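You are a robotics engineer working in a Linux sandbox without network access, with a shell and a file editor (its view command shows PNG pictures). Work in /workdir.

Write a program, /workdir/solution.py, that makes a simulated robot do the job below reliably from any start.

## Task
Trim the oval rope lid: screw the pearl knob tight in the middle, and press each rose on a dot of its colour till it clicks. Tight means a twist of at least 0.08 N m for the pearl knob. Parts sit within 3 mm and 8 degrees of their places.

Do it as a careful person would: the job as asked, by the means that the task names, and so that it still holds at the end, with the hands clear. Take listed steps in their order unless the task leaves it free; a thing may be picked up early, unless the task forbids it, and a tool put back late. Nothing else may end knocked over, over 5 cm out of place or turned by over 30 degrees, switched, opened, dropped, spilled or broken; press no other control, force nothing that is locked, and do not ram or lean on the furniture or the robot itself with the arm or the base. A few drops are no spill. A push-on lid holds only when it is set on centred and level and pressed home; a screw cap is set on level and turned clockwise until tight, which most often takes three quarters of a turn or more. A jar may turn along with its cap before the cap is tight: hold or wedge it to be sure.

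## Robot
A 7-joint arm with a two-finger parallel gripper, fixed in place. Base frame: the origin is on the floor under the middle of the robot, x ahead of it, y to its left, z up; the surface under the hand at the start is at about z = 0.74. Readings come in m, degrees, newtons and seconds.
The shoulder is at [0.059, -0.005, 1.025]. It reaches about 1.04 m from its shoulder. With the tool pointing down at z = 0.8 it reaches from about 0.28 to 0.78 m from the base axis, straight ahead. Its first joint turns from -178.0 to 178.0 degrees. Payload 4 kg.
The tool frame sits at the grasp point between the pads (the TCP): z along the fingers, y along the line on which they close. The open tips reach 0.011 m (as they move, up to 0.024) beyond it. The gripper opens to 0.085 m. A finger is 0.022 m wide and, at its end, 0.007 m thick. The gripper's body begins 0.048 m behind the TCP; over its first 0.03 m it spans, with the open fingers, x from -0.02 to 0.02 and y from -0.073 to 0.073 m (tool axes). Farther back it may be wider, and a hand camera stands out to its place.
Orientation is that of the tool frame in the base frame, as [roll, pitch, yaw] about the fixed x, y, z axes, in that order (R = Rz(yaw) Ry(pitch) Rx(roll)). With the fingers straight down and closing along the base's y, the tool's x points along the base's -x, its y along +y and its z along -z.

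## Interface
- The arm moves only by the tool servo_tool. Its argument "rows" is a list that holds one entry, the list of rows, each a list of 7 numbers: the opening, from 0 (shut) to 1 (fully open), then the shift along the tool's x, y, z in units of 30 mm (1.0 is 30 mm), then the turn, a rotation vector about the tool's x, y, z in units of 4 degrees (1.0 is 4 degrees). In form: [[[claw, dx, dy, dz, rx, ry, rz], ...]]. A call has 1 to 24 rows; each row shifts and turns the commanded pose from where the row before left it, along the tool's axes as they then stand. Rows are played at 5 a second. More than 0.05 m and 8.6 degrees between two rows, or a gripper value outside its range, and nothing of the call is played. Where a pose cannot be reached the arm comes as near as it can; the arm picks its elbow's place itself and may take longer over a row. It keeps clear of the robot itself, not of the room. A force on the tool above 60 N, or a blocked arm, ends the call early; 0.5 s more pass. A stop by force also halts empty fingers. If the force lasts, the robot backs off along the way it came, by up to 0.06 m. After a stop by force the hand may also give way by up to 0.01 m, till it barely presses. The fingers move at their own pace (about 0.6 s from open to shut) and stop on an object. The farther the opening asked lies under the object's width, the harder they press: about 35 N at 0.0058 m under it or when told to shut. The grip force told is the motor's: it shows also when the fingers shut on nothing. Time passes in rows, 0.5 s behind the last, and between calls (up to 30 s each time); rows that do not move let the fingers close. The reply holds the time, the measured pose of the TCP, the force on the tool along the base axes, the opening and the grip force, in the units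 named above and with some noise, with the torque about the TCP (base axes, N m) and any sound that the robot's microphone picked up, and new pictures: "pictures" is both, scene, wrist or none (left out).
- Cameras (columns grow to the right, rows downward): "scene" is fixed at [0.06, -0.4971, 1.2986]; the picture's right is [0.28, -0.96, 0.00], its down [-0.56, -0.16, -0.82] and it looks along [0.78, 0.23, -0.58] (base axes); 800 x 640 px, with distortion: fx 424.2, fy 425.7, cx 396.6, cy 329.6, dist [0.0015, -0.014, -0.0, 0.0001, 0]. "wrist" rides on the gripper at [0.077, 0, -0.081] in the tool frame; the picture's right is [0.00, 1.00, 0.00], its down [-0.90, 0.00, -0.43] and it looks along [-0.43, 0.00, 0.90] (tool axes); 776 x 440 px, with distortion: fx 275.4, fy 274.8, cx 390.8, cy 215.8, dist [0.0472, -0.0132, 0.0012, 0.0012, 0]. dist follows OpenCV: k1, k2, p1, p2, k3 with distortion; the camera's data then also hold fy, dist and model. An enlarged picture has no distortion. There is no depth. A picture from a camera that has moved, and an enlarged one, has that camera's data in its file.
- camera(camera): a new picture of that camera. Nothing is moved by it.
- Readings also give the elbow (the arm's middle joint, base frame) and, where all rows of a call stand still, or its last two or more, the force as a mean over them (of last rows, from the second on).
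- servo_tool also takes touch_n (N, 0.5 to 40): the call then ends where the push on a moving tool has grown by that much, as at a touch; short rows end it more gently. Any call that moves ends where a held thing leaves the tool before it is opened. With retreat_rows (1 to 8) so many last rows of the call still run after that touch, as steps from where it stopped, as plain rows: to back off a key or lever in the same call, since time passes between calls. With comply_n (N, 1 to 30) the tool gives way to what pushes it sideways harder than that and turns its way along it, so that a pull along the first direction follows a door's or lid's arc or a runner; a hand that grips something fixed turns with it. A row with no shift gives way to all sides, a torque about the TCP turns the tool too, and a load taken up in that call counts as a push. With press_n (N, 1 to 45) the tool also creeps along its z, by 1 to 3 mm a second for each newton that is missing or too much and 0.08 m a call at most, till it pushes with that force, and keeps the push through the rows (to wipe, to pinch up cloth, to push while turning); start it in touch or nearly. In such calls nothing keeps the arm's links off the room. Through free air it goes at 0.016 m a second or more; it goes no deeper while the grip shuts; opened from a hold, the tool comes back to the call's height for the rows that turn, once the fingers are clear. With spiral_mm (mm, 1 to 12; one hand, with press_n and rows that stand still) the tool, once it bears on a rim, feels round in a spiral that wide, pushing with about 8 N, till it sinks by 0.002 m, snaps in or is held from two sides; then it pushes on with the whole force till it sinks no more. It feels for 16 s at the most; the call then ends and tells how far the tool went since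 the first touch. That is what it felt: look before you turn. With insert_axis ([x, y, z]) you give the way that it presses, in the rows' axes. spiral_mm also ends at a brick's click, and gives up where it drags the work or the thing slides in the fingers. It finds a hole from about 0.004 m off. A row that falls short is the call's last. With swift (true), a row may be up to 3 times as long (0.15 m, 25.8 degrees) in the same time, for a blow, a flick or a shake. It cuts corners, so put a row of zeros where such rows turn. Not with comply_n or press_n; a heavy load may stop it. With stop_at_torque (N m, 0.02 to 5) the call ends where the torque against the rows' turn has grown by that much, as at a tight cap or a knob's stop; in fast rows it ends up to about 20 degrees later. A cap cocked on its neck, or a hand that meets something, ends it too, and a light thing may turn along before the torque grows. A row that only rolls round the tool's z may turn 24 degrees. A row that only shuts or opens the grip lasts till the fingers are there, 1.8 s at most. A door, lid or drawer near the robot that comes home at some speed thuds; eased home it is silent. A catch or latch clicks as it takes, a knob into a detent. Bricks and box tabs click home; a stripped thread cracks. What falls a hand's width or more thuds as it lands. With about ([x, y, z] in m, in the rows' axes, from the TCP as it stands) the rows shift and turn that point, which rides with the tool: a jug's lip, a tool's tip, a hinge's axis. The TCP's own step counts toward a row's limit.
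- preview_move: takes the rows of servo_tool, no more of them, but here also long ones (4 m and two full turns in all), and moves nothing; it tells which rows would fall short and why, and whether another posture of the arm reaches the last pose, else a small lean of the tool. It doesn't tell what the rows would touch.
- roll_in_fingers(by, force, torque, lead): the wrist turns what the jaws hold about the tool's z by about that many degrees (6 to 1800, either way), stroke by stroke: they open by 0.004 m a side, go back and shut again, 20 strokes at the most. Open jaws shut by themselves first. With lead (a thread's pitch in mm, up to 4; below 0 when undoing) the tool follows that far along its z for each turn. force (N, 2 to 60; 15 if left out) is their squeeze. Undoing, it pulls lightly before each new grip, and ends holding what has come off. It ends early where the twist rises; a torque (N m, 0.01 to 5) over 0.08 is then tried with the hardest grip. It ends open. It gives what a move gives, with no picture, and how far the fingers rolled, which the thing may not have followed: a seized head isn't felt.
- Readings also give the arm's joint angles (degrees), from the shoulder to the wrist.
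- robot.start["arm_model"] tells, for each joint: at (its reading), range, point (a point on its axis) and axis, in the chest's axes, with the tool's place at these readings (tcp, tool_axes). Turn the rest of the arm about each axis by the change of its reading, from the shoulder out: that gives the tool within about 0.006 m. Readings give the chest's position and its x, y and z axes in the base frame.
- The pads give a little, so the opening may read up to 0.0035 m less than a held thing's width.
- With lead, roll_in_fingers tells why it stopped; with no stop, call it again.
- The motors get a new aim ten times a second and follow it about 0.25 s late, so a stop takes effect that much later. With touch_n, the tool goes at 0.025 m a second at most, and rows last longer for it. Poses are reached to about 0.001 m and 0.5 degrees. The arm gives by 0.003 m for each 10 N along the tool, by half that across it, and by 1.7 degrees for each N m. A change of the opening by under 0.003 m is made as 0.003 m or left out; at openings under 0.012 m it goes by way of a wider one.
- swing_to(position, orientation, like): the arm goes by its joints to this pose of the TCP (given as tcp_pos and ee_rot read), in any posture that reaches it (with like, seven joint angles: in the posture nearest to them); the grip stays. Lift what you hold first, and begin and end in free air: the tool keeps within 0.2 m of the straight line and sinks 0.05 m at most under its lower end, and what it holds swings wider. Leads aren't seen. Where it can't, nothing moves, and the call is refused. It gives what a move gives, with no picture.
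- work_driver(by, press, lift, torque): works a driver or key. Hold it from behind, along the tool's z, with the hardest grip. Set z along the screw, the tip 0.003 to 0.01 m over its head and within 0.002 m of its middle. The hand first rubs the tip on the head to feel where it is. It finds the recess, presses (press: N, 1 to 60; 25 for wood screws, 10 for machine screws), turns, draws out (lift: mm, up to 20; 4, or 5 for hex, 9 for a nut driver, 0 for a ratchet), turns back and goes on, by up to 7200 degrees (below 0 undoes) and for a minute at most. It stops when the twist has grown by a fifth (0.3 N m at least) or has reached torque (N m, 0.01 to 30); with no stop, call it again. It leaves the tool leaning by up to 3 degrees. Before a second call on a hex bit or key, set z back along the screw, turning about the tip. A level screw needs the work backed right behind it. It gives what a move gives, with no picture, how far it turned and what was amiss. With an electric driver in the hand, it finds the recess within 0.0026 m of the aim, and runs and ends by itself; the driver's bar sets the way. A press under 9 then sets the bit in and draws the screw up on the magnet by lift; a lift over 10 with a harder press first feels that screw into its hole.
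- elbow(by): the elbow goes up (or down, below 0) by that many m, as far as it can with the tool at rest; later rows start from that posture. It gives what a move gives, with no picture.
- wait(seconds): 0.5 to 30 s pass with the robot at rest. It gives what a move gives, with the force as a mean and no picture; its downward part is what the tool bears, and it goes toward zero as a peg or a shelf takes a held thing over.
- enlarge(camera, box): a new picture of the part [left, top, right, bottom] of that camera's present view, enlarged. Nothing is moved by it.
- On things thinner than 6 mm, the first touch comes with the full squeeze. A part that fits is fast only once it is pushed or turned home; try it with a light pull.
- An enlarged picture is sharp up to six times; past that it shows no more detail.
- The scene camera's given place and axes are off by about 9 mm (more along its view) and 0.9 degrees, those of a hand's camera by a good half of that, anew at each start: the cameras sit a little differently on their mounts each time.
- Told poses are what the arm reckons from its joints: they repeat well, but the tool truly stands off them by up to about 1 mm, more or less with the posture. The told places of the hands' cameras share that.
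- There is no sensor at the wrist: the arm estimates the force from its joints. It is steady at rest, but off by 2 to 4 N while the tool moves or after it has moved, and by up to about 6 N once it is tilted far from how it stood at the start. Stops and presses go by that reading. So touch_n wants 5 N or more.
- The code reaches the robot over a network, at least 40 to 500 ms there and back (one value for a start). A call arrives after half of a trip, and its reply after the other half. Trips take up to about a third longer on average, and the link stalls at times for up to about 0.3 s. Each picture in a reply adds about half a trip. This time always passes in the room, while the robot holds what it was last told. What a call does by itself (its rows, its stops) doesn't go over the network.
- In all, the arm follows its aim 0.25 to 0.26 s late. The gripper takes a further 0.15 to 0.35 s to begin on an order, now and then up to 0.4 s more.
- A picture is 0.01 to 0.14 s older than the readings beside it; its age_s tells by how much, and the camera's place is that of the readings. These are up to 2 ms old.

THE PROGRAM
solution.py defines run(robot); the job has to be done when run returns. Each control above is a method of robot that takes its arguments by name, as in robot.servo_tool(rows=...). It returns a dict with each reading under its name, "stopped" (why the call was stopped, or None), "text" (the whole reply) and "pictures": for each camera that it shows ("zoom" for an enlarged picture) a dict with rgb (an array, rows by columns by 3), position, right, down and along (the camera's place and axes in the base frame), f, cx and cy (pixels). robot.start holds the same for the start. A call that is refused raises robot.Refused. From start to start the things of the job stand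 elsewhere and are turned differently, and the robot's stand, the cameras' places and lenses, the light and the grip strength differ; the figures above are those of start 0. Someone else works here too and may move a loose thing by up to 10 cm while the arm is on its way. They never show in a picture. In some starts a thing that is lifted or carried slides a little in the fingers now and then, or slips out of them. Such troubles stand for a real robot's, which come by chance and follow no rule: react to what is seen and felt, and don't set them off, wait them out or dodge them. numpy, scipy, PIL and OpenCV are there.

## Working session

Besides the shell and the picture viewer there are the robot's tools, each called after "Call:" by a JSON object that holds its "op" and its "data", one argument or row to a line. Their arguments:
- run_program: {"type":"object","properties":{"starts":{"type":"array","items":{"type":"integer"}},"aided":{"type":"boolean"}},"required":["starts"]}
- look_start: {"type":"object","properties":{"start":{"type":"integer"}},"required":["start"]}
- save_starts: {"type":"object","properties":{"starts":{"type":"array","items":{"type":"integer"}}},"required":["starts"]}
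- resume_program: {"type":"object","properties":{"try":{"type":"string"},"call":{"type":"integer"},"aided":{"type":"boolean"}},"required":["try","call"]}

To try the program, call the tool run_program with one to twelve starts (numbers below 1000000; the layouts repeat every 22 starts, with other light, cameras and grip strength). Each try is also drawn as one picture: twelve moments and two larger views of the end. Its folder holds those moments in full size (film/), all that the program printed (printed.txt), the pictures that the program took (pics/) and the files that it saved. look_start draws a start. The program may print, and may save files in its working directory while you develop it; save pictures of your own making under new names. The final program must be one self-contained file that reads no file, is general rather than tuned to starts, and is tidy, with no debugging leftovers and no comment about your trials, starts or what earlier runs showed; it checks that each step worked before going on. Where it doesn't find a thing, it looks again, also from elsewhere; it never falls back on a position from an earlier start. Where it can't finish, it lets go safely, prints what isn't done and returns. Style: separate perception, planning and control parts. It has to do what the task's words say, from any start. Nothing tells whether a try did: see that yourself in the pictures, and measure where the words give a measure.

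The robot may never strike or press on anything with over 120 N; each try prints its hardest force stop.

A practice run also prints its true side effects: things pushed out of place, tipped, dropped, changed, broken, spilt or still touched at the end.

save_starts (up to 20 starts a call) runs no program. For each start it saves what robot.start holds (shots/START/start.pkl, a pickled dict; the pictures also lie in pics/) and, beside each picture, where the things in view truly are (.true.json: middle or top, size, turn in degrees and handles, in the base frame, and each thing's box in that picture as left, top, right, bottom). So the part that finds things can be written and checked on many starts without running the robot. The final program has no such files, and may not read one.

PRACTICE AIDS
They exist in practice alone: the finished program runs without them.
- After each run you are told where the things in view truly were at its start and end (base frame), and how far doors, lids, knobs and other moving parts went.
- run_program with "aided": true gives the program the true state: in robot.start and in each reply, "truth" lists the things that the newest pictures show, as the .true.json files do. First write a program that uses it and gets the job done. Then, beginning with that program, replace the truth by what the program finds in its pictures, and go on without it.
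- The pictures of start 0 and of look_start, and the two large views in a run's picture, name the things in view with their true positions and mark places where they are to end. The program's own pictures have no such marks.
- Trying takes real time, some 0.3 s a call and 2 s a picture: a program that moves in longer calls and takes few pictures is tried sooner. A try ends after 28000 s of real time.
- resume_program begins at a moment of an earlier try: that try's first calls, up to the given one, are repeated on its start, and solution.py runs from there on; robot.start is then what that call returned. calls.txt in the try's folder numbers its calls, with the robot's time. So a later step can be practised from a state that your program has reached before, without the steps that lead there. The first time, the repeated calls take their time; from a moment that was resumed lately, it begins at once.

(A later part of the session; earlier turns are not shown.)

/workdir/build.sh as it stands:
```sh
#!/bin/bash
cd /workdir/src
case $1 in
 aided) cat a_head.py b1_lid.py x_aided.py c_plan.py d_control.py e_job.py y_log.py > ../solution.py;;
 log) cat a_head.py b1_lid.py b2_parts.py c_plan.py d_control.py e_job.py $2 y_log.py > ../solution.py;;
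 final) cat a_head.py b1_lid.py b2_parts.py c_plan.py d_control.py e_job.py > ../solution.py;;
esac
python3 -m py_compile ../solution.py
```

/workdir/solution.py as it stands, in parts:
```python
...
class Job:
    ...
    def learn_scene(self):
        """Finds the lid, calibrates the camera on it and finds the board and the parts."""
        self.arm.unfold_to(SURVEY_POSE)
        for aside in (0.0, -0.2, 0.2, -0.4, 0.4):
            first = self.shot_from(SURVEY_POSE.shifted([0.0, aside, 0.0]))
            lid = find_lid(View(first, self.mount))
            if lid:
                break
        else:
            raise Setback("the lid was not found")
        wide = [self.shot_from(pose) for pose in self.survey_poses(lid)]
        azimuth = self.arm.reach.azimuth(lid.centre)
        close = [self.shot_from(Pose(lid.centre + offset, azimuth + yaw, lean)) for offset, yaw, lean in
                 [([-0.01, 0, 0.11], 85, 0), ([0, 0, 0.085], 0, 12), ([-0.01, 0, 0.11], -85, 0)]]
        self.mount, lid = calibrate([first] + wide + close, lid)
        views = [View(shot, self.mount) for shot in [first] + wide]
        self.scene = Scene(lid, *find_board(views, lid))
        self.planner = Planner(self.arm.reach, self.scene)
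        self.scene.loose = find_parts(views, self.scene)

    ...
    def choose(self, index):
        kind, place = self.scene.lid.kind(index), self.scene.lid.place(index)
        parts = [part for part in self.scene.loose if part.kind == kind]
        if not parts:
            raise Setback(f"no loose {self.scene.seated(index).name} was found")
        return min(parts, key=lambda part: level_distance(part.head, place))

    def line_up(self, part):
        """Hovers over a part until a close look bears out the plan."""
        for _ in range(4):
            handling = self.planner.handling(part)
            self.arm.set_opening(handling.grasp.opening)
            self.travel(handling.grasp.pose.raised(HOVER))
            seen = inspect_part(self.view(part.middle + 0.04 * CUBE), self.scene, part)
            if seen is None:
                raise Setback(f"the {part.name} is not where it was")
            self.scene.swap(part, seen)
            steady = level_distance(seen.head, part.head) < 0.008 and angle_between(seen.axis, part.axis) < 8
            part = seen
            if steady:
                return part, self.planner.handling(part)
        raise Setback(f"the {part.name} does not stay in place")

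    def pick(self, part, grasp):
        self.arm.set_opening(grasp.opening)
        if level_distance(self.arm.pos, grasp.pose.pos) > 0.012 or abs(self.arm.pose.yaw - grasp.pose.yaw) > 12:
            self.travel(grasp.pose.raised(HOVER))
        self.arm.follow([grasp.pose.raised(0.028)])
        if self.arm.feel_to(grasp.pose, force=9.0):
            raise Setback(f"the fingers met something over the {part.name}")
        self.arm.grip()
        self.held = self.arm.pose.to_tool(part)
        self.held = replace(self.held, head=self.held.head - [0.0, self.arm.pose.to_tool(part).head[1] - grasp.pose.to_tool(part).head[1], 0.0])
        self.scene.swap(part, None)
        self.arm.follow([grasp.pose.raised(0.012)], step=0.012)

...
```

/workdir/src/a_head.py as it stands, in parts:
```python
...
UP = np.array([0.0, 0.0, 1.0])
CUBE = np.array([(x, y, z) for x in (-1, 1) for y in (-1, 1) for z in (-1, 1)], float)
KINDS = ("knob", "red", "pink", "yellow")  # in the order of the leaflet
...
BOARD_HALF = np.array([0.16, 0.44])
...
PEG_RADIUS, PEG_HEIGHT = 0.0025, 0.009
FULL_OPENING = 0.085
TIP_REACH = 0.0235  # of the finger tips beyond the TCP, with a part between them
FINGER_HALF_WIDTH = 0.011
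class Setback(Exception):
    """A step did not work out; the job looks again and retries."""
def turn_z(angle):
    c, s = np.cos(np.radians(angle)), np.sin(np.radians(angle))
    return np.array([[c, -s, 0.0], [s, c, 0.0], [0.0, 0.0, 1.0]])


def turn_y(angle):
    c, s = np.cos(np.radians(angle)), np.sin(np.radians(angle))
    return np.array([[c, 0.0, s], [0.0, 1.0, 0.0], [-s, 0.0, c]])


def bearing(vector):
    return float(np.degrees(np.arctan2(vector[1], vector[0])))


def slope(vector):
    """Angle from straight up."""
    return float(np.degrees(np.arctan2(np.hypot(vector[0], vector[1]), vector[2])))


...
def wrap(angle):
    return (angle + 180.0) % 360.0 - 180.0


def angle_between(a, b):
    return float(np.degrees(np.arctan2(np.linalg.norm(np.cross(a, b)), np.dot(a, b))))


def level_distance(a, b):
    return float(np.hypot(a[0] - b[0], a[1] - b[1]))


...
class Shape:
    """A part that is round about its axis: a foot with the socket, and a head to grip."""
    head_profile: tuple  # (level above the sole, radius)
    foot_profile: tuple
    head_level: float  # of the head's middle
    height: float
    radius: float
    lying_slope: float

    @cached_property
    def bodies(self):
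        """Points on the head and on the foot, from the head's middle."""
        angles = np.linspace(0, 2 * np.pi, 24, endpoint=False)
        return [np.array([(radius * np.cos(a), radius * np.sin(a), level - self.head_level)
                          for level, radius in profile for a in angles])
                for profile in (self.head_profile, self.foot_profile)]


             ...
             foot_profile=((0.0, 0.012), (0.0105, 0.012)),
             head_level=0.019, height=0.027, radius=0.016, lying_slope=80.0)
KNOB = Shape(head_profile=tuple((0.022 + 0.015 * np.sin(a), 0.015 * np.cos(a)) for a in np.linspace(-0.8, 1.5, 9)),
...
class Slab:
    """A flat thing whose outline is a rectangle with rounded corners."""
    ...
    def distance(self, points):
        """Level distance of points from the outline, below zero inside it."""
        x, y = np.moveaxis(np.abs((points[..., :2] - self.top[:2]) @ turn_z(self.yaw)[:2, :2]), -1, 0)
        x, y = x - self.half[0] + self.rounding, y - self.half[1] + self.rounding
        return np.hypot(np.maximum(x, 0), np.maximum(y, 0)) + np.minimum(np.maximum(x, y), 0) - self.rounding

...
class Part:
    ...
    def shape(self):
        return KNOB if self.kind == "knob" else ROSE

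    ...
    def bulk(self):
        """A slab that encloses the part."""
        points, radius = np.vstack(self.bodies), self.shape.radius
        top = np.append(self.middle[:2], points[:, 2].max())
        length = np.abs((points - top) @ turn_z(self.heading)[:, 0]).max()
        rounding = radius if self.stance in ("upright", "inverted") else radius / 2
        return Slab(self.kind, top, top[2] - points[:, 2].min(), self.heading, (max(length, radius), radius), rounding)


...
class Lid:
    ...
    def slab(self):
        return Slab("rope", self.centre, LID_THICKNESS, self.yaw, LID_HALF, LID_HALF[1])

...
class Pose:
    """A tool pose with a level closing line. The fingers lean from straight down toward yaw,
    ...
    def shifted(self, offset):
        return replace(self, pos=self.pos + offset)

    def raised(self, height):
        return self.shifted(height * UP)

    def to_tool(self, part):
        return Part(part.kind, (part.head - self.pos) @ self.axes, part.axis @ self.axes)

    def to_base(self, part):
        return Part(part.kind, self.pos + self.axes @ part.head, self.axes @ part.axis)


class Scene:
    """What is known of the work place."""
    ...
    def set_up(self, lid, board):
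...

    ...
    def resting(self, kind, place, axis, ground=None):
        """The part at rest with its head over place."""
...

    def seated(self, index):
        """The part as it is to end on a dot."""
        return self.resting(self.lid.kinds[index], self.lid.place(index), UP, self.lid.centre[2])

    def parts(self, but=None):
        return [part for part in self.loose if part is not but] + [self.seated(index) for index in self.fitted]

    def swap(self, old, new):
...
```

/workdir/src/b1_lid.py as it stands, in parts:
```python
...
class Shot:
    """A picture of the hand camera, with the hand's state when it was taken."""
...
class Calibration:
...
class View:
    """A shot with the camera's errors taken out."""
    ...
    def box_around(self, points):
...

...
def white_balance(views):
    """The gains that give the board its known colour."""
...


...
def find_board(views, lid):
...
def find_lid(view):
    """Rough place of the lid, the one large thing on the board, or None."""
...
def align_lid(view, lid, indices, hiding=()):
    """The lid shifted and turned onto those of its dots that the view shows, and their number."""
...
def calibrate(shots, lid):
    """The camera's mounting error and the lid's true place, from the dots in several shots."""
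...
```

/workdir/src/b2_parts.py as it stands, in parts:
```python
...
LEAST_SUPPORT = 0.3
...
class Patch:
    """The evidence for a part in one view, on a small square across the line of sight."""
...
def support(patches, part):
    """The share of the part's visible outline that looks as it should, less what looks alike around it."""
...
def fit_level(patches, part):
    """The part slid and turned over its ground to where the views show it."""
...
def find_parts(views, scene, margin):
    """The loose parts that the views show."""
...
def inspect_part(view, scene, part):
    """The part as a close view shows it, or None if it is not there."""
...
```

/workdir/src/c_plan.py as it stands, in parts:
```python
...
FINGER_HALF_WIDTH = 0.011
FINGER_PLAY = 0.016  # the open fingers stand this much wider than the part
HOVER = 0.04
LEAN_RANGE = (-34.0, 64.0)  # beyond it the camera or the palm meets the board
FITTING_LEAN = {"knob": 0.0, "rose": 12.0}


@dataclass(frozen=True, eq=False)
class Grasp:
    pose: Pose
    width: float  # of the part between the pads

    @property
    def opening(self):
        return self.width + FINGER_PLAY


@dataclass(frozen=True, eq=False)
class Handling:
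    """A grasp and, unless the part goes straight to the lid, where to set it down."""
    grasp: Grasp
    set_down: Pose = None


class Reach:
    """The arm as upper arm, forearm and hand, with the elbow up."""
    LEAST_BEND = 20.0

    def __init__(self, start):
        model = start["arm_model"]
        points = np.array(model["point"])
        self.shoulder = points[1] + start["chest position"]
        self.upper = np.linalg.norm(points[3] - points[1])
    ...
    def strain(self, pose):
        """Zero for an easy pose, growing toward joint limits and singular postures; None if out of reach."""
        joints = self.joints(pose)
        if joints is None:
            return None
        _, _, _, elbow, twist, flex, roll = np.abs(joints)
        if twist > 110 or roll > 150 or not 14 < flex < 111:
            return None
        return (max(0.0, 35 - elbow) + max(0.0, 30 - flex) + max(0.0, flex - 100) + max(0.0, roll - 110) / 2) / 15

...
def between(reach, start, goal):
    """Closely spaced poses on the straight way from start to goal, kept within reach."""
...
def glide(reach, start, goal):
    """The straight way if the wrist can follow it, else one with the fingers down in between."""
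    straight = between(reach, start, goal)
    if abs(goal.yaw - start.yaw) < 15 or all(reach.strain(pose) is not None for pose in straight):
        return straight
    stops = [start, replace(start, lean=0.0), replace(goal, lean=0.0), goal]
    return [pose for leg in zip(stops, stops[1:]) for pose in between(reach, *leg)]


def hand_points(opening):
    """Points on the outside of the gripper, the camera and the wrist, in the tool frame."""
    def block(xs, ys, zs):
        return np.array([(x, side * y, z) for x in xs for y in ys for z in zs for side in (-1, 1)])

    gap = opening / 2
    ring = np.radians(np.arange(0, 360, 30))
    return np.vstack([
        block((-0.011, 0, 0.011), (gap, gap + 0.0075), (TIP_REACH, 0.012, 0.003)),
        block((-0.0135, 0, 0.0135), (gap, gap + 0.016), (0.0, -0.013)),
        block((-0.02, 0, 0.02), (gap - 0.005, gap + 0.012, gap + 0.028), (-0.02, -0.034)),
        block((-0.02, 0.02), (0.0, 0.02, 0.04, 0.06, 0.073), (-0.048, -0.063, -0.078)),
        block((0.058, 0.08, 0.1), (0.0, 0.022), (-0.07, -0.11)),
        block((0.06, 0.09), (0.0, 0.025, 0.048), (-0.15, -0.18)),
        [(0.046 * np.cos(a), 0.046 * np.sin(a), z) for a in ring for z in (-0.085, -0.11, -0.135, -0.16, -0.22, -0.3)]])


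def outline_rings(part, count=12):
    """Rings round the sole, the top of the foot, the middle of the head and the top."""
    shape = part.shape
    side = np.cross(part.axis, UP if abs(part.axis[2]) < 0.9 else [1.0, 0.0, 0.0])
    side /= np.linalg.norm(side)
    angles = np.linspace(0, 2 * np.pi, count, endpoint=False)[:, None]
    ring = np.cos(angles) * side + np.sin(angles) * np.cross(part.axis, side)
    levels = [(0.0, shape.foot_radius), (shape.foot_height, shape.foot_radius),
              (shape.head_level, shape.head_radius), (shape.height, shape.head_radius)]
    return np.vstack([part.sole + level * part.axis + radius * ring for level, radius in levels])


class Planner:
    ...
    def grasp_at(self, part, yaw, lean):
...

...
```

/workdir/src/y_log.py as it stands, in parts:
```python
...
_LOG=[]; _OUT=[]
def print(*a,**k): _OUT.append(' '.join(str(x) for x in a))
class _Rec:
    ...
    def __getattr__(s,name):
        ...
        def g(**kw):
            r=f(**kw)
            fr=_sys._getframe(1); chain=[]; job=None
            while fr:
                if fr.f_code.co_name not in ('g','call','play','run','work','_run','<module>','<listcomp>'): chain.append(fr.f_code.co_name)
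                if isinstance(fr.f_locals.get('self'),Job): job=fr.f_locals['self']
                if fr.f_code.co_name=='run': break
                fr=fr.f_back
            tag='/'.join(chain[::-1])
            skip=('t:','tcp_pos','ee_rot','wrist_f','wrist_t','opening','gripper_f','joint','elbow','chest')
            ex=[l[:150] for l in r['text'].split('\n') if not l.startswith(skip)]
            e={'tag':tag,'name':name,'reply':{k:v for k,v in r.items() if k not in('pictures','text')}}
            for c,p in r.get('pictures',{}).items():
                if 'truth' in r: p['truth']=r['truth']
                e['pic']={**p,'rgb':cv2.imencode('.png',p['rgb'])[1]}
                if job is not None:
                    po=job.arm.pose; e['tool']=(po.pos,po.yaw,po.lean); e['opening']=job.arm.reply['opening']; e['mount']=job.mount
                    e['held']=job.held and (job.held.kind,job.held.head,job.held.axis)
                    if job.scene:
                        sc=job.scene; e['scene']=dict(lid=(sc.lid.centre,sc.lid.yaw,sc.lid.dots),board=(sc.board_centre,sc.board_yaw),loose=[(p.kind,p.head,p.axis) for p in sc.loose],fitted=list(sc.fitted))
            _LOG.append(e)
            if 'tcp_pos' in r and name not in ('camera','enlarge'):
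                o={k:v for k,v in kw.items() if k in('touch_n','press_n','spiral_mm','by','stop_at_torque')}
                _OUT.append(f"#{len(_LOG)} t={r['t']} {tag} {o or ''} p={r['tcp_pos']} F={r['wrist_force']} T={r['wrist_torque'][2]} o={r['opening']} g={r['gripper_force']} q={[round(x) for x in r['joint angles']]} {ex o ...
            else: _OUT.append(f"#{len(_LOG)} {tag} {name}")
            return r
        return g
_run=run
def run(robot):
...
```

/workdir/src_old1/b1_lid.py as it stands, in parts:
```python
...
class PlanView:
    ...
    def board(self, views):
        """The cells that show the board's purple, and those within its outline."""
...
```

```bash
cd /workdir/src; python3 - <<'EOF'
import re
a=open('a_head.py').read()
a=a.replace("head_level=0.019, height=0.027, radius=0.016, lying_slope=80.0)","head_level=0.022, height=0.027, radius=0.0155, lying_slope=80.0)")
a=a.replace("    head_level: float  # of the head's middle\n","    head_level: float  # where the head is widest\n")
a=a.replace('''        return Slab(self.kind, top, top[2] - points[:, 2].min(), self.heading, (max(length, radius), radius), rounding)
''','''        return Slab(self.kind, top, np.ptp(points[:, 2]), self.heading, (max(length, radius), radius), rounding)

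    @property
    def bottom(self):
        return self.bulk.top[2] - self.bulk.thickness
''')
a=a.replace('''    def seated(self, index):''','''    def landing(self, part, place):
        """The part as it settles when it is let go over place."""
        tilt = slope(part.axis)
        tilt = 0.0 if tilt < 45 else 180.0 if tilt > 135 else part.shape.lying_slope
        return self.resting(part.kind, place, turn_z(part.heading) @ turn_y(tilt)[:, 2])

    def seated(self, index):''')
a=a.replace('''    def parts(self, but=None):''','''    def dot_under(self, part):
        """The free dot of its own kind on whose peg a loose part stands, or None."""
        for index in self.free_dots:
            if (self.lid.kinds[index] == part.kind and slope(part.axis) < 25
                    and level_distance(part.sole, self.lid.place(index)) < 0.008):
                return index
        return None

    def parts(self, but=None):''')
a=a.rstrip('\n')+'\n\n\n'
open('a_head.py','w').write(a)

c=open('c_plan.py').read()
head=c[:c.index('TIP_REACH = ')]
reach=c[c.index('class Reach:'):c.index('def outline_rings')]
reach=reach.replace("block((-0.011, 0, 0.011), (gap, gap + 0.0075), (TIP_REACH, 0.012, 0.003)),","block(np.linspace(-1, 1, 5) * FINGER_HALF_WIDTH, (gap, gap + 0.0075), (TIP_REACH, 0.012, 0.003)),")
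new=head+'''FINGER_PLAY = 0.016  # the open fingers stand this much wider than the part
HOVER = 0.04
LEAN_RANGE = (-34.0, 64.0)  # beyond it the camera or the palm meets the board
# Ways to reach round a part: height of the finger tips over its ground, finger play, penalty.
DEEP_STYLES = [(0.003, FINGER_PLAY, 0.0), (0.003, 0.007, 1.0)]
SHALLOW_STYLES = [(0.009, 0.008, 1.5), (0.0135, 0.008, 2.0), (0.018, 0.008, 3.0)]


@dataclass(frozen=True, eq=False)
class Grasp:
    pose: Pose
    width: float  # of the part between the pads
    play: float

    @property
    def opening(self):
        return self.width + self.play


@dataclass(frozen=True, eq=False)
class Handling:
    """A grasp and, unless the part goes straight to the lid, where to set it down."""
    grasp: Grasp
    set_down: Pose = None


'''+reach+'''def grasp_at(part, yaw, lean, tip_gap=0.003, play=FINGER_PLAY):
    """The part as deep between the pads as tip_gap allows; None if that leaves too little to hold."""
    aim = part.middle if part.stance == "inverted" else part.head
    pose = Pose(aim, yaw, lean)
    cos, sin = np.cos(np.radians(lean)), abs(np.sin(np.radians(lean)))
    lacking = TIP_REACH * cos + FINGER_HALF_WIDTH * sin + tip_gap - (aim[2] - part.bottom)
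    back = float(np.clip(lacking / cos, 0.002, 0.013))
    pose = pose.shifted(-back * pose.axes[:, 2]).raised(max(0.0, lacking - back * cos))
    aside, _, depth = (aim - pose.pos) @ pose.axes
    if abs(aside) > FINGER_HALF_WIDTH - 0.003 or depth > TIP_REACH - 0.003:
        return None
    across = (np.vstack(part.bodies) - pose.pos) @ pose.axes[:, 1]
    return Grasp(pose.shifted((across.max() + across.min()) / 2 * pose.axes[:, 1]), np.ptp(across), play)


class Planner:
    """Chooses parts, grasps, places to set parts down, and ways between poses."""

    def __init__(self, reach, scene):
        self.reach = reach
        self.scene = scene
        self.vain_places = []  # where a close look showed no part
        self.vain_grasps = []

    # ---- clearance

    def clearance(self, points, above=-np.inf, but=None):
        """Least distance of points from the leaflet, the room's sides and all that stands higher than above."""
        scene = self.scene
        ahead, aside, height = ((points - scene.board.top) @ turn_z(scene.board.yaw)).T
        leaflet = BOARD_HALF[0] + 0.026 + 0.4 * height
        slabs = scene.supports + scene.lid.pegs + [part.bulk for part in scene.parts(but)]
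        return min([(leaflet - ahead).min(), BOARD_HALF[1] + 0.25 - np.abs(aside).max()]
                   + [slab.gap(points) for slab in slabs if slab.top[2] > above + 0.003])

    def cost(self, pose, opening, ground, but=None, hover=HOVER):
        """How awkward it is to stand at a pose and to rise from there; infinite if it can't be done."""
        strain = max(self.reach.strain(pose), self.reach.strain(pose.raised(hover)))
        if strain == np.inf:
            return strain
        room = self.clearance(pose.pos + hand_points(opening) @ pose.axes.T, ground, but)
        return strain + 4 * max(0.0, 1 - room / 0.012) ** 2 + 5 * (room < 0.0025) if room > 0.0005 else np.inf

    # ---- grasps

    def ranked_grasps(self, part, options, styles=DEEP_STYLES):
        """The feasible ones of options (yaw, lean, penalty) with their costs, best first."""
        azimuth = self.reach.azimuth(part.head)
        found = []
        for yaw, lean, penalty in options:
            turn = wrap(yaw - azimuth)
            for tip_gap, play, drawback in styles:
                grasp = grasp_at(part, azimuth + turn, lean, tip_gap, play)
                if grasp:
                    cost = self.cost(grasp.pose, grasp.opening, part.bottom, but=part)
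                    found.append((cost + penalty + drawback + abs(turn) / 120 + 3 * self.times_tried(grasp.pose), grasp))
        return sorted((item for item in found if item[0] < np.inf), key=lambda item: item[0])

    def times_tried(self, pose):
        return sum(level_distance(pose.pos, other.pos) < 0.015 and abs(pose.yaw - other.yaw) < 20
                   and abs(pose.lean - other.lean) < 15 for other in self.vain_grasps)

    def fitting_grasps(self, part):
        """Grasps with which an upright part can go onto the lid; the knob has to turn about the tool's axis."""
        leans = [(0.0, 0.0)] if part.kind == "knob" else [(12.0, 0.0), (2.0, 0.5), (22.0, 0.7)]
        return self.ranked_grasps(part, [(yaw, *lean) for yaw in range(-180, 180, 10) for lean in leans])

    def turning_grasps(self, part):
        """Grasps from which a quarter turn about the closing line brings a part nearer to upright."""
        low, high = LEAN_RANGE
        leans = [(high - 4, 0.0), (high, 0.3), (high - 8, 0.3), (low + 4, 0.5), (low, 0.8), (low + 8, 0.8)]
        if part.stance == "lying":
            return self.ranked_grasps(part, [(part.heading + 180 * (lean[0] > 0), *lean) for lean in leans])
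        return self.ranked_grasps(part, [(yaw, *lean) for yaw in range(-180, 180, 15) for lean in leans])

    def moving_grasps(self, part):
        """Any grasps that can carry a part as it is. A tipped part is best held across, else end to end."""
        turns = np.arange(0, 360, 15)
        penalties = np.minimum(abs(wrap(2 * turns)) / 20, abs(wrap(2 * turns - 180)) / 20 + 0.7)
        if part.stance in ("upright", "inverted"):
            penalties = np.zeros(len(turns))
        return self.ranked_grasps(part, [(part.heading + turn, lean, penalty + abs(lean) / 40)
                                         for turn, penalty in zip(turns, penalties) for lean in range(-15, 61, 15)],
                                  DEEP_STYLES + SHALLOW_STYLES)

    # ---- handling

    def choose(self, index):
        """The loose part to bring to a dot, or None."""
        scene = self.scene
        parts = [part for part in scene.loose
                 if part.kind == scene.lid.kinds[index] and scene.dot_under(part) in (None, index)]
        return min(parts, default=None, key=lambda part: (
            sum(level_distance(part.head, place) < 0.015 for place in self.vain_places),
            scene.lid.slab.distance(part.head) > 0, level_distance(part.head, scene.lid.place(index))))

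    def handling(self, part, index):
        """The next thing to do with a part so that it gets onto its dot."""
        options = []
        if part.stance == "upright":
            options = [(cost, grasp, None) for cost, grasp in self.fitting_grasps(part)[:12]]
        elif part.stance != "askew":
            turn = slope(part.axis) if part.stance == "lying" else 90.0
            options = [(cost, grasp, grasp.pose.lean - np.copysign(turn, grasp.pose.lean))
                       for cost, grasp in self.turning_grasps(part)[:4]]
        if not options or options[0][0] > 4:
            options += [(cost + 4, grasp, grasp.pose.lean) for cost, grasp in self.moving_grasps(part)[:8]]
        for _, grasp, lean in sorted(options, key=lambda option: option[0]):
            held = grasp.pose.to_tool(part)
            if lean is None:
                if self.fitting_pose(held, index, grasp.pose):
                    return Handling(grasp)
            elif set_down := self.set_down_pose(held, replace(grasp.pose, lean=lean), but=part):
                return Handling(grasp, set_down)
        self.vain_grasps += [grasp.pose for _, grasp, _ in options]
        raise Setback(f"no way to take the {part.name} where it is")

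    def free_spots(self, near, but):
        """Open places on the board, with a cost that grows with the way there."""
        scene = self.scene
        grid = np.array([(x, y, 0.0) for x in np.arange(-0.11, 0.081, 0.02) for y in np.arange(-0.38, 0.381, 0.02)])
        spots = scene.board.top + grid @ turn_z(scene.board.yaw).T
        slabs = [scene.lid.slab, *scene.jig] + [part.bulk for part in scene.parts(but)]
        room = np.min([slab.distance(spots) for slab in slabs], axis=0)
        cost = (np.linalg.norm(spots[:, :2] - near[:2], axis=1) / 0.15 + np.maximum(0, 0.075 - room) / 0.02
                + np.maximum(0, scene.board.distance(spots) + 0.08) / 0.04)
        return [(cost[i], spots[i]) for i in np.argsort(cost) if room[i] > 0.04]

    def set_down_pose(self, held, start, but=None):
        """Where to set a held part down, the tool leaning as at start, so that the next step is easy."""
        best_cost, best = np.inf, None
        for spot_cost, spot in self.free_spots(start.pos, but):
            if spot_cost >= best_cost:
                break
            for yaw in self.reach.azimuth(spot) + np.arange(-135, 136, 15):
                total = spot_cost + abs(yaw - start.yaw) / 120
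                if total >= best_cost:
                    continue
                carried = Pose(np.zeros(3), yaw, start.lean).to_base(held)
                pose = Pose(spot - [*carried.head[:2], carried.bottom], yaw, start.lean)
                total += self.cost(pose, held.shape.height + FINGER_PLAY, spot[2], but)
                if total < best_cost:
                    total += self.onward_cost(self.scene.landing(carried, spot), but)
                if total < best_cost:
                    best_cost, best = total, pose
        return best

    def onward_cost(self, landed, but):
        """Cost of the following grasp, allowing for a landing that is a little off."""
        azimuth = self.reach.azimuth(landed.head)
        farther = replace(landed, head=landed.head + turn_z(azimuth) @ [0.015, 0.0, 0.0])
        if landed.stance == "lying":
            yaw = azimuth + wrap(landed.heading + 180 - azimuth)
            grasps = [grasp_at(farther, yaw + skew, LEAN_RANGE[1] - 4) for skew in (-12, 12)]
        else:
            grasps = [grasp_at(farther, azimuth, 0.0)]
        return max(self.cost(grasp.pose, grasp.opening, landed.bottom, but) for grasp in grasps)

    def fitting_pose(self, held, index, start):
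        """The pose, leaning as at start, in which a held part is home on its dot; None if there is none."""
        place = self.scene.lid.place(index)
        azimuth = self.reach.azimuth(place)
        best_cost, best = np.inf, None
        for yaw in azimuth + np.arange(-60, 61, 10):
            pose = Pose(place - Pose(np.zeros(3), yaw, start.lean).to_base(held).sole, yaw, start.lean)
            cost = (self.cost(pose, 2 * held.shape.radius + FINGER_PLAY, place[2], hover=0.025)
                    + abs(yaw - azimuth) / 60 + abs(yaw - start.yaw) / 300)
            if cost < best_cost:
                best_cost, best = cost, pose
        return best

    def pushing_pose(self, index):
        """The pose in which the low edge of the shut finger tips lies on top of a part that is home."""
        seated = self.scene.seated(index)
        pose = Pose(seated.sole + seated.shape.height * UP, self.reach.azimuth(seated.head), 12.0)
        return pose.shifted(-pose.axes @ [-0.009, 0.0, TIP_REACH])

    # ---- ways

    def route(self, start, goal, opening, held=None):
        """Up as far as the things in between need, across, and down to goal."""
        body = np.vstack([hand_points(opening)] + (held.bodies if held else []))
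        margin = 0.008 if held else 0.02
        for lift in np.arange(0.0, 0.121, 0.005):
            level = min(start.pos[2], goal.pos[2]) + lift
            first, last = (pose.raised(max(0.0, level - pose.pos[2])) for pose in (start, goal))
            across = glide(self.reach, first, last)
            if all(self.clearance(pose.pos + body @ pose.axes.T) >= margin for pose in [first] + across):
                break
        way = (glide(self.reach, start, first) if level > start.pos[2] else []) + across
        return way + (glide(self.reach, last, goal) if level > goal.pos[2] else [])


'''
new=new.replace('''singular postures; None if out of reach."""
        joints = self.joints(pose)
        if joints is None:
            return None''','''singular postures; infinite if out of reach."""
        joints = self.joints(pose)
        if joints is None:
            return np.inf''').replace('''not 14 < flex < 111:
            return None''','''not 14 < flex < 111:
            return np.inf''').replace("all(reach.strain(pose) is not None for pose in straight)","all(reach.strain(pose) < np.inf for pose in straight)")
open('c_plan.py','w').write(new)
for f in ('b1_lid.py','b2_parts.py'):
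    s=open(f).read().rstrip('\n')+'\n\n\n'; open(f,'w').write(s)
EOF
cat > d_control.py <<'EOF'
# ======================================================================================
# Control
# ======================================================================================

SHUT_ON_PART = 0.018  # far enough under any part's width for the full squeeze
ROW_SHIFT, ROW_TURN, ROWS_PER_CALL = 0.03, 4.0, 24


class Arm:
    """Moves the tool through poses and keeps track of what was commanded, held and heard."""

    def __init__(self, robot):
        self.robot = robot
        self.reach = Reach(robot.start)
        self.reply = robot.start
        self.opening = FULL_OPENING
        self.held = None  # the part between the fingers, in the tool frame
        self.clicked = False
        self.resync()

    # ---- readings

    @property
    def pos(self):
        return np.array(self.reply["tcp_pos"], float)

    @property
    def axes(self):
        return Rotation.from_euler("xyz", self.reply["ee_rot"], degrees=True).as_matrix()

    @property
    def pose(self):
        """The measured pose; the last joint tells which way round the yaw is to be counted."""
        axes = self.axes
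        rough = self.reach.azimuth(self.pos) + self.reply["joint angles"][6]
        yaw = rough + wrap(bearing(axes[:, 1]) + 90 - rough)
        return Pose(self.pos, yaw, float(np.degrees(np.arctan2(axes[2, 0], -axes[2, 2]))))

    @property
    def gap(self):
        return self.reply["opening"]

    def resync(self):
        self.aim = (self.pos, self.axes)

    def call(self, tool, **arguments):
        try:
            self.reply = getattr(self.robot, tool)(**arguments)
        except self.robot.Refused as refusal:
            raise Setback(f"{tool} was refused: {refusal}") from None
        sounds = " ".join(line for line in self.reply["text"].splitlines() if line.startswith("heard"))
        self.clicked |= "snap" in sounds or "click" in sounds
        return self.reply

    def photo(self, box=None):
        if box is None:
            picture = self.robot.camera(camera="wrist")["pictures"]["wrist"]
        else:
            picture = self.robot.enlarge(camera="wrist", box=[int(v) for v in np.ravel(box)])["pictures"]["zoom"]
        return Shot(picture, self.pose, self.gap)

    # ---- motion

    def row(self, shift=(0.0, 0.0, 0.0), turn=(0.0, 0.0, 0.0)):
        return [self.opening / FULL_OPENING, *(float(v) / ROW_SHIFT for v in shift), *(float(v) / ROW_TURN for v in turn)]

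    def rows_to(self, pose, step):
        pos, axes = self.aim
        turn = Rotation.from_matrix(axes.T @ pose.axes).as_rotvec(degrees=True)
        count = int(np.ceil(max(np.linalg.norm(pose.pos - pos) / step, np.linalg.norm(turn) / 8.0, 1)))
        rows = []
        for _ in range(count):
            rows.append(self.row((pose.pos - pos) @ axes / count, turn / count))
            axes = axes @ Rotation.from_rotvec(turn / count, degrees=True).as_matrix()
        self.aim = (pose.pos, pose.axes)
        return rows

    def play(self, rows, **options):
        """Plays rows; tells whether they all ran."""
        for first in range(0, len(rows), ROWS_PER_CALL):
            reply = self.call("servo_tool", rows=[rows[first:first + ROWS_PER_CALL]], **options)
            cut_short = reply["stopped"] or "out of reach" in reply["text"]
            if cut_short:
                self.resync()
            self.check_hold()
            if cut_short:
                return False
        return True

    def follow(self, poses, step=0.04):
        """Through free air to the last of poses."""
        for _ in range(3):
            if not self.play([row for pose in poses for row in self.rows_to(pose, step)] + [self.row()]):
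                raise Setback(f"the arm stopped on its way: {self.reply['stopped'] or 'out of reach'}")
            poses = poses[-1:]
            skew = Rotation.from_matrix(self.axes.T @ poses[0].axes).magnitude()
            if np.linalg.norm(self.pos - poses[0].pos) < 0.0025 and np.degrees(skew) < 1.0:
                return
            self.resync()

    def glide_to(self, pose):
        self.follow(glide(self.reach, self.pose, pose))

    def rise(self, height):
        """Straight up, as far as the arm reaches."""
        self.play([row for pose in between(self.reach, self.pose, self.pose.raised(height))
                   for row in self.rows_to(pose, 0.02)] + [self.row()])

    def feel_to(self, pose, force, step=0.004):
        """Slowly toward pose; tells whether something was touched on the way."""
        return not self.play(self.rows_to(pose, step), touch_n=force)

    def unfold_to(self, pose):
        """From any posture, high over the table, into the one that the planner reckons with."""
        orientation = Rotation.from_matrix(pose.axes).as_euler("xyz", degrees=True)
        try:
            self.call("swing_to", position=pose.pos.tolist(), orientation=orientation.tolist(),
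                      like=self.reach.joints(pose).tolist())
            self.resync()
        except Setback:
            self.glide_to(pose)

    # ---- forces

    def press(self, force, rows=6, **options):
        """Pushes straight down; the aim is left where the push took it."""
        self.play([self.row()] * rows, press_n=force, insert_axis=(-UP @ self.axes).tolist(), **options)
        self.resync()

    def press_till_click(self):
        for force in (15, 25, 35, 45, 45):
            if not self.clicked:
                self.press(force)
        self.press(1)

    def roll(self, angle, torque, pitch):
        """Turns what stands between the fingers, stroke by stroke; tells whether that ended early."""
        self.held = None
        reply = self.call("roll_in_fingers", by=angle, force=25, torque=torque, lead=float(np.copysign(1000 * pitch, angle)))
        self.opening = min(self.gap, FULL_OPENING)
        self.resync()
        return "stopped" in reply["text"]

    def meets_torque(self, torque):
        """Turns the hand a little clockwise; tells whether what it grips resists that much."""
        self.play([self.row(turn=(0.0, 0.0, 2.0))] * 20, stop_at_torque=torque)
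        return "torque" in (self.reply["stopped"] or "")

    # ---- fingers

    def set_opening(self, opening):
        self.held = None
        opening = min(opening, FULL_OPENING)
        if abs(opening - self.opening) > 0.001 or abs(opening - self.gap) > 0.003:
            self.opening = opening
            self.play([self.row()])

    def grip(self, held):
        self.set_opening(SHUT_ON_PART)
        self.held = held
        self.check_hold()

    def release(self, play=FINGER_PLAY):
        self.set_opening(self.gap + play)

    def check_hold(self):
        if self.held and self.gap < SHUT_ON_PART + 0.004:
            name, self.held = self.held.name, None
            raise Setback(f"the {name} is not between the fingers")


EOF
cat > e_job.py <<'EOF'
# ======================================================================================
# The job: looking
# ======================================================================================

SURVEY_POSE = Pose(np.array([0.585, 0.0, 1.0]), 0.0, 25.0)  # the hand camera looks straight down
LOOK_LEVEL = 0.11  # of the TCP over the lid


class Lookout:
    """Takes the hand camera where it is needed and keeps the scene up to date."""

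    def __init__(self, arm):
        self.arm = arm
        self.calibration = Calibration()
        self.scene = None

    def view(self, pose=None):
        if pose:
            self.arm.glide_to(pose)
        return View(self.arm.photo(), self.calibration)

    def enlarged(self, view, points):
        """A closer picture, with its own exposure, of the part of view that shows the points."""
        box = view.box_around(points)
        return View(self.arm.photo(box), self.calibration) if np.diff(box, axis=0).min() >= 40 else view

    def lid_view(self, view, lid):
        return self.enlarged(view, lid.centre + CUBE * [0.115, 0.08, 0.01] @ turn_z(lid.yaw).T)

    @staticmethod
    def survey_poses(lid, ahead=0.0, asides=(0.0, 0.18, -0.26)):
        return [SURVEY_POSE.shifted([ahead, lid.centre[1] + aside, 0.0]) for aside in asides]

    def learn_scene(self, ahead):
        """Finds the lid, calibrates the camera on it, and finds the board and the parts."""
        self.calibration = Calibration()
        self.arm.unfold_to(SURVEY_POSE)
        for aside in (0.0, -0.2, 0.2, -0.4, 0.4):
            if lid := find_lid(self.view(SURVEY_POSE.shifted([ahead, aside, 0.0]))):
                break
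        else:
            raise Setback("the lid was not found")
        azimuth = self.arm.reach.azimuth(lid.centre)
        poses = self.survey_poses(lid, ahead) + [Pose(lid.centre + [ahead - 0.01, 0.0, LOOK_LEVEL], azimuth + yaw, lean)
                                                 for yaw, lean in ((85, 0), (0, 12), (-85, 0))]
        wide, close = [], []
        for pose in poses:
            wide.append(self.view(pose))
            close.append(self.lid_view(wide[-1], lid).shot)
        mount, lid = calibrate(close, lid)
        self.calibration = Calibration(mount, white_balance(wide[:3]))
        views = [View(view.shot, self.calibration) for view in wide[:3]]
        self.scene = Scene(lid, find_board(views, lid))
        self.scene.loose = find_parts(views, self.scene, margin=0.01)

    def realign_lid(self, view):
        """The lid has play in its jig; if its dots are not near where they were, it is sought anew."""
        scene = self.scene
        lid, count = align_lid(view, scene.lid, scene.free_dots, scene.parts())
        if 2 * count < len(scene.free_dots) and (rough := find_lid(view)):
            guess = replace(lid, centre=np.append(rough.centre[:2], lid.centre[2]), yaw=rough.yaw)
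            lid = max((lid, count), align_lid(view, guess, scene.free_dots), key=lambda item: item[1])[0]
        scene.set_up(lid, scene.board)

    def search(self, widely):
        """Looks for all loose parts again; widely, also from more places and round the board."""
        scene = self.scene
        self.arm.set_opening(FULL_OPENING)
        poses = self.survey_poses(scene.lid)
        self.arm.unfold_to(poses[0])
        views = [self.view()]
        scene.loose = []
        self.realign_lid(views[0])
        poses = poses[1:] + (self.survey_poses(scene.lid, -0.12, (-0.35, -0.05, 0.25)) if widely else [])
        views += [self.view(pose) for pose in poses]
        scene.loose = find_parts(views, scene, margin=0.16 if widely else 0.01)

    def inspect(self, part):
        """A close look from where the hand is; the part as it is seen, or None."""
        seen = inspect_part(self.enlarged(self.view(), part.middle + 0.04 * CUBE), self.scene, part)
        self.scene.swap(part, seen)
        return seen

    def review_lid(self):
        """Looks at the lid from above; returns the dots on which no part shows although one was fitted."""
        scene = self.scene
        self.arm.rise(max(0.0, scene.lid.centre[2] + LOOK_LEVEL - self.arm.pos[2]))
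        self.arm.set_opening(FULL_OPENING)
        pose = Pose(scene.lid.centre + [-0.04, 0.0, LOOK_LEVEL], 0.0, 20.0)
        view = self.lid_view(self.view(pose), scene.lid)
        self.realign_lid(view)
        return [index for index in sorted(scene.fitted) if not shows_seated(view, scene, index)]


# ======================================================================================
# The job: handling and fitting
# ======================================================================================

THREAD_PITCH = 0.001
THREAD_TRAVEL = 0.006  # from the first thread to the seat
TIGHT_TORQUE = 0.2  # N m: well over what the knob needs, and over the error of the arm's reading
SEAT_TOLERANCE = 0.003
ATTEMPTS = 12


class Job:
    def __init__(self, robot):
        self.arm = Arm(robot)
        self.lookout = Lookout(self.arm)
        self.scene = None
        self.planner = None
        self.unsure = False  # after a setback, till the scene has been looked at again

    # ---- handling

    def travel(self, goal):
        self.arm.follow(self.planner.route(self.arm.pose, goal, self.arm.gap, self.arm.held))

    def find(self, index):
        if not self.planner.choose(index):
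            self.recover()
        if not self.planner.choose(index):
            self.lookout.search(widely=True)
        if part := self.planner.choose(index):
            return part
        raise Setback(f"no loose {self.scene.seated(index).name} was found")

    def line_up(self, part, index):
        """Hovers over a part until a close look bears out the plan."""
        handling = self.planner.handling(part, index)
        for _ in range(4):
            self.arm.set_opening(handling.grasp.opening)
            self.travel(handling.grasp.pose.raised(HOVER))
            seen = self.lookout.inspect(part)
            if seen is None:
                self.planner.vain_places.append(part.head)
                raise Setback(f"the {part.name} is not where it was")
            steady = level_distance(seen.head, part.head) < 0.008 and angle_between(seen.axis, part.axis) < 8
            part, handling = seen, self.planner.handling(seen, index)
            if steady:
                return part, handling
        raise Setback(f"the {part.name} does not stay in place")

    def take_hold(self, part, grasp):
        arm = self.arm
        arm.set_opening(grasp.opening)
        if (level_distance(arm.pos, grasp.pose.pos) > 0.012
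                or np.hypot(arm.pose.yaw - grasp.pose.yaw, arm.pose.lean - grasp.pose.lean) > 12):
            self.travel(grasp.pose.raised(HOVER))
        arm.follow([grasp.pose.raised(0.028)])
        self.planner.vain_grasps.append(grasp.pose)
        if arm.feel_to(grasp.pose, force=9.0):
            raise Setback(f"the fingers met something over the {part.name}")
        held = arm.pose.to_tool(part)
        held.head[1] = grasp.pose.to_tool(part).head[1]  # the pads bring it to the middle
        arm.grip(held)
        if arm.gap > grasp.width + 0.004:
            arm.release(grasp.play / 2)
            raise Setback(f"the fingers shut on something wider than the {part.name}")
        self.planner.vain_grasps.pop()
        self.scene.swap(part, None)

    def lift(self):
        if self.arm.feel_to(self.arm.pose.raised(0.012), force=12.0):
            self.arm.release(0.007)
            raise Setback("the part does not come up freely")

    def put_down(self, pose):
        self.travel(pose.raised(0.012))
        self.arm.feel_to(pose.raised(-0.004), force=6.0, step=0.003)
        part = self.arm.pose.to_base(self.arm.held)
        self.arm.release()
        self.arm.rise(HOVER)
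        self.scene.swap(None, self.scene.landing(part, part.head))

    def get_clear(self):
        """Puts down what is still held and takes the hand up."""
        arm = self.arm
        arm.resync()
        if arm.held:
            arm.rise(0.015)
            self.put_down(self.planner.set_down_pose(arm.held, arm.pose) or arm.pose.raised(-0.015))
        arm.rise(max(0.0, SURVEY_POSE.pos[2] - 0.07 - arm.pos[2]))

    def recover(self):
        self.get_clear()
        self.lookout.search(widely=False)
        self.unsure = False

    # ---- fitting

    def set_on_peg(self, index, riding):
        """Lowers the held part onto its peg, on which it rides that high over its seat."""
        arm, name = self.arm, self.arm.held.name
        home = self.planner.fitting_pose(arm.held, index, arm.pose)
        if home is None:
            raise Setback(f"no way to bring the {name} onto its dot")
        self.travel(home.raised(PEG_HEIGHT + 0.008))
        arm.follow([home.raised(PEG_HEIGHT + 0.005)])
        arm.clicked = False
        touched = arm.feel_to(home.raised(-0.004), force=6.0, step=0.002)
        if not touched or arm.pos[2] - home.pos[2] > PEG_HEIGHT + 0.004:
            raise Setback(f"the {name} did not meet its peg")
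        if arm.pos[2] - home.pos[2] > SEAT_TOLERANCE:
            arm.press(8, rows=4, spiral_mm=5)
        if not arm.clicked and arm.pos[2] - home.pos[2] > riding + 0.004:
            raise Setback(f"the {name} did not go down on its peg")

    def touch_top(self, index):
        """Brings the shut finger tips down on the part on a dot; returns how high it stands over its seat."""
        home = self.planner.pushing_pose(index)
        self.travel(home.raised(0.035))
        self.arm.set_opening(0.0)
        self.arm.follow([home.raised(PEG_HEIGHT + 0.004)])
        if not self.arm.feel_to(home.raised(-0.006), force=6.0, step=0.002):
            raise Setback(f"the {self.scene.seated(index).name} is not on its dot")
        return self.arm.pos[2] - home.pos[2]

    def press_rose(self, index):
        """Presses a rose home, in the grip if it is held, and if it does not click so, from above."""
        arm = self.arm
        if arm.held:
            self.set_on_peg(index, riding=0.001)
            arm.press_till_click()
            arm.release()
            arm.rise(HOVER)
            if not arm.clicked:
                raise Setback(f"the {self.scene.seated(index).name} did not click")
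            return
        arm.clicked = False
        self.touch_top(index)
        arm.press_till_click()
        excess = arm.pos[2] - self.planner.pushing_pose(index).pos[2]
        arm.rise(HOVER)
        if not arm.clicked and excess > SEAT_TOLERANCE / 2:
            raise Setback(f"the {self.scene.seated(index).name} does not go home")

    def screw_knob(self, index):
        """Turns the knob down its stud till it resists, then checks the twist and the height."""
        arm = self.arm
        seated = self.scene.seated(index)
        grasp = grasp_at(seated, self.arm.reach.azimuth(seated.head), 0.0, tip_gap=0.008)
        if arm.held:
            self.set_on_peg(index, riding=THREAD_TRAVEL)
        else:
            self.take_hold(seated, grasp)
        for _ in range(6):
            stiff = arm.roll(900, TIGHT_TORQUE, THREAD_PITCH)
            if abs(arm.gap - grasp.opening) > 0.012:
                raise Setback("the pearl knob left the stud")
            if stiff and self.is_tight(grasp, seated):
                break
        else:
            raise Setback("the pearl knob does not get tight")
        arm.rise(HOVER)
        excess = self.touch_top(index)
        arm.rise(HOVER)
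        if excess > SEAT_TOLERANCE:
            raise Setback("the pearl knob is stiff, but not down on the lid")

    def is_tight(self, grasp, knob):
        arm = self.arm
        arm.set_opening(grasp.opening)
        arm.glide_to(replace(grasp.pose, pos=arm.pos))
        arm.grip(arm.pose.to_tool(knob))
        tight = arm.meets_torque(1.5 * TIGHT_TORQUE)
        arm.release()
        return tight

    def advance(self, index):
        """One step toward getting a part onto a dot."""
        if self.unsure:
            self.recover()
        part = self.find(index)
        if self.scene.dot_under(part) is None:
            part, handling = self.line_up(part, index)
            self.take_hold(part, handling.grasp)
            self.lift()
            if handling.set_down:
                return self.put_down(handling.set_down)
        (self.screw_knob if part.kind == "knob" else self.press_rose)(index)
        self.scene.swap(part, None)
        self.scene.fitted.add(index)
        if bare := self.lookout.review_lid():
            self.scene.fitted -= set(bare)
            raise Setback(f"the {self.scene.seated(bare[0]).name} does not show on its dot")

    # ---- the whole

    def prepare(self):
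        for ahead in (0.0, -0.03, 0.03):
            try:
                self.lookout.learn_scene(ahead)
                self.scene = self.lookout.scene
                self.planner = Planner(self.arm.reach, self.scene)
                return True
            except Setback as setback:
                print(f"Looking again: {setback}")
        return False

    def trim_lid(self):
        """Fits the parts in the leaflet's order, each within its number of attempts."""
        kinds = self.scene.lid.kinds
        attempts = [0] * len(kinds)
        while due := [index for index in self.scene.free_dots if attempts[index] < ATTEMPTS]:
            index = min(due, key=lambda index: KINDS.index(kinds[index]))
            attempts[index] += 1
            try:
                self.advance(index)
            except Setback as setback:
                print(f"Trying again: {setback}")
                self.unsure = True

    def retire(self):
        try:
            self.get_clear()
        except Setback as setback:
            print(f"Letting go here: {setback}")
            self.arm.release()
            self.arm.rise(0.1)


def run(robot):
    job = Job(robot)
    if not job.prepare():
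        print("Not done: the lid was not made out, so no part is fitted.")
        return
    job.trim_lid()
    job.retire()
    missing = [job.scene.seated(index).name for index in job.scene.free_dots]
    print("Not done: " + ", ".join(missing) if missing else "Done: the knob is tight and the six roses are home.")
EOF
python3 - <<'EOF'
s=open('b2_parts.py').read().rstrip('\n')+'''


def shows_seated(view, scene, index):
    """Whether the view shows the right part on a dot."""
    part = scene.seated(index)
    patches = [Patch(view, scene, part, [scene.seated(other) for other in scene.fitted - {index}])]
    seen = fit_level(patches, part)
    return level_distance(seen.head, part.head) < 0.005 and support(patches, seen) > LEAST_SUPPORT / 2


'''
open('b2_parts.py','w').write(s)
y=open('y_log.py').read()
i=y.index("                    po=job.arm.pose"); j=y.index("            _LOG.append(e)")
y=y[:i]+'''                    po=job.arm.pose; e['tool']=(po.pos,po.yaw,po.lean); e['opening']=job.arm.reply['opening']; cal=job.lookout.calibration; e['mount']=cal.mount
                    h=job.arm.held; e['held']=h and (h.kind,h.head,h.axis)
                    if job.scene:
                        sc=job.scene; e['balance']=cal.balance; e['scene']=dict(lid=(sc.lid.centre,sc.lid.yaw,sc.lid.kinds),board=(sc.board.top,sc.board.yaw),loose=[(p.kind,p.head,p.axis) for p in sc.loose],fitted=list(sc.fitted))
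'''+y[j:]
y=y.replace("'run','work',","'run','trim_lid','advance',")
y=y[:y.index("_run=run")]+'''def _spy(name,fmt):
    owner,attr=(globals()[name.split('.')[0]],name.split('.')[1]) if '.' in name else (None,name)
    f=getattr(owner,attr) if owner else globals()[attr]
    def g(*a,**k):
        r=f(*a,**k); _OUT.append('   >'+attr+' '+fmt(r,*a)); return r
    setattr(owner,attr,g) if owner else globals().__setitem__(attr,g)
_P=lambda p: p and f"{p.kind} {p.stance} {p.head.round(4).tolist()} h{p.heading:.0f} t{slope(p.axis):.0f}"
_Q=lambda p: p and f"{p.pos.round(4).tolist()} yaw{p.yaw:.0f} lean{p.lean:.0f}"
_spy('find_parts',lambda r,*a:'; '.join(map(_P,r)))
_spy('inspect_part',lambda r,v,s,p:f"{_P(r)} from {_P(p)}")
_spy('align_lid',lambda r,v,l,i,*a:f"{r[1]}/{len(i)} d={((r[0].centre-l.centre)*1000).round(1)} {r[0].yaw-l.yaw:.1f}")
_spy('calibrate',lambda r,*a:f"{(r[0]*1000).round(1)} {r[1].centre.round(4)} {r[1].yaw:.1f} {r[1].kinds}")
_spy('Planner.handling',lambda r,*a:f"{_Q(r.grasp.pose)} w{r.grasp.width:.3f} play{r.grasp.play} -> {_Q(r.set_down)}")
_spy('Planner.fitting_pose',lambda r,*a:f"{_Q(r)}")
_spy('Job.touch_top',lambda r,*a:f"{r*1000:.1f}")
_spy('Job.is_tight',lambda r,*a:f"{r}")
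_run=run
def run(robot):
    try: _run(_Rec(robot))
    except Exception: _OUT.append(_tb.format_exc()); _bi.print('CRASH',_OUT[-1][-500:])
    _pk.dump(_LOG,open('log.pkl','wb')); open('trace.txt','w').write('\\n'.join(_OUT)+'\\n')
    _bi.print('\\n'.join(l[:90] for l in _OUT if l.startswith(('Trying','Looking','Letting','Done','Not done','INJ'))))
'''
open('y_log.py','w').write(y)
EOF
cd /workdir; ./build.sh log; python3 -c "import solution"; python3 --version
```

```text
Python 3.13.15
```

Call:
{"op": "run_program", "data": {
  "starts": [0,5],
  "aided": true
}}

```text
start 0: the program ran to its end; ended at 1324 s after 501 calls; force stops 0; side effects: none; picture: runs/017_start0/film.png
truly, at the start (base frame, m): press rose middle [0.738, -0.008, 0.768], turned 37.0 degrees; press rose middle [0.72, -0.265, 0.768], turned -55.0 degrees; press rose middle [0.669, 0.108, 0.768], turned -177.0 degrees; press rose middle [0.583, 0.092, 0.768], turned -119.0 degrees; press rose middle [0.628, -0.018, 0.768], turned 167.0 degrees; press rose middle [0.596, -0.314, 0.768], turned 153.0 degrees; pearl knob middle [0.778, -0.359, 0.769], turned 16.0 degrees
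truly, at the end (base frame, m): press rose middle [0.771, -0.142, 0.785], turned 38.0 degrees; press rose middle [0.649, -0.185, 0.785], turned -12.0 degrees; press rose middle [0.65, -0.095, 0.785], turned 174.0 degrees; press rose middle [0.607, -0.14, 0.785], turned 178.0 degrees; press rose middle [0.73, -0.096, 0.785], turned -150.0 degrees; press rose middle [0.729, -0.186, 0.785], turned 178.0 degrees; pearl knob middle [0.689, -0.141, 0.79], turned -3.0 degrees; oval rope lid middle [0.689, -0.141, 0.767], turned -1.0 degrees; purple work board middle [0.69, -0.2, 0.753], turned -90.0 degrees; leaflet middle [0.976, -0.189, 0.873], turned -90.0 degrees
Trying again: the pearl knob does not show on its dot
Trying again: the pearl knob does not show on its dot
Trying again: no loose pearl knob was found
Trying again: no loose pearl knob was found
Trying again: the pearl knob does not show on its dot
Trying again: no loose pearl knob was found
Trying again: no loose pearl knob was found
Trying again: no loose pearl knob was found
Trying again: no loose pearl knob was found
Trying again: no loose pearl knob was found
Trying again: the red rose is not where it was
Not done: pearl knob

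start 5: the program ran to its end; ended at 1171 s after 452 calls; force stops 0; side effects: none; picture: runs/017_start5/film.png
truly, at the start (base frame, m): press rose middle [0.712, -0.033, 0.768], turned -32.0 degrees; press rose middle [0.831, -0.073, 0.768], turned -18.0 degrees; press rose middle [0.658, 0.398, 0.768], turned 25.0 degrees; press rose middle [0.575, 0.24, 0.768], turned 112.0 degrees; press rose middle [0.636, 0.222, 0.768], turned 42.0 degrees; press rose middle [0.596, -0.08, 0.768], turned -128.0 degrees; pearl knob middle [0.78, -0.111, 0.769], turned 103.0 degrees
truly, at the end (base frame, m): press rose middle [0.772, 0.111, 0.785], turned -25.0 degrees; press rose middle [0.65, 0.065, 0.785], turned -22.0 degrees; press rose middle [0.649, 0.155, 0.785], turned 10.0 degrees; press rose middle [0.608, 0.11, 0.785], turned 92.0 degrees; press rose middle [0.729, 0.155, 0.785], turned -25.0 degrees; press rose middle [0.73, 0.065, 0.785], turned -82.0 degrees; pearl knob middle [0.69, 0.11, 0.79], turned -156.0 degrees; oval rope lid middle [0.69, 0.11, 0.767], turned 0.0 degrees; purple work board middle [0.69, 0.05, 0.753], turned -90.0 degrees; leaflet middle [0.973, 0.03, 0.873], turned -92.0 degrees
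Trying again: the pearl knob does not show on its dot
Trying again: no loose pearl knob was found
Trying again: no loose pearl knob was found
Trying again: no loose pearl knob was found
Trying again: no loose pearl knob was found
Trying again: no loose pearl knob was found
Trying again: no loose pearl knob was found
Trying again: no loose pearl knob was found
Trying again: no loose pearl knob was found
Trying again: no loose pearl knob was found
Not done: pearl knob
```

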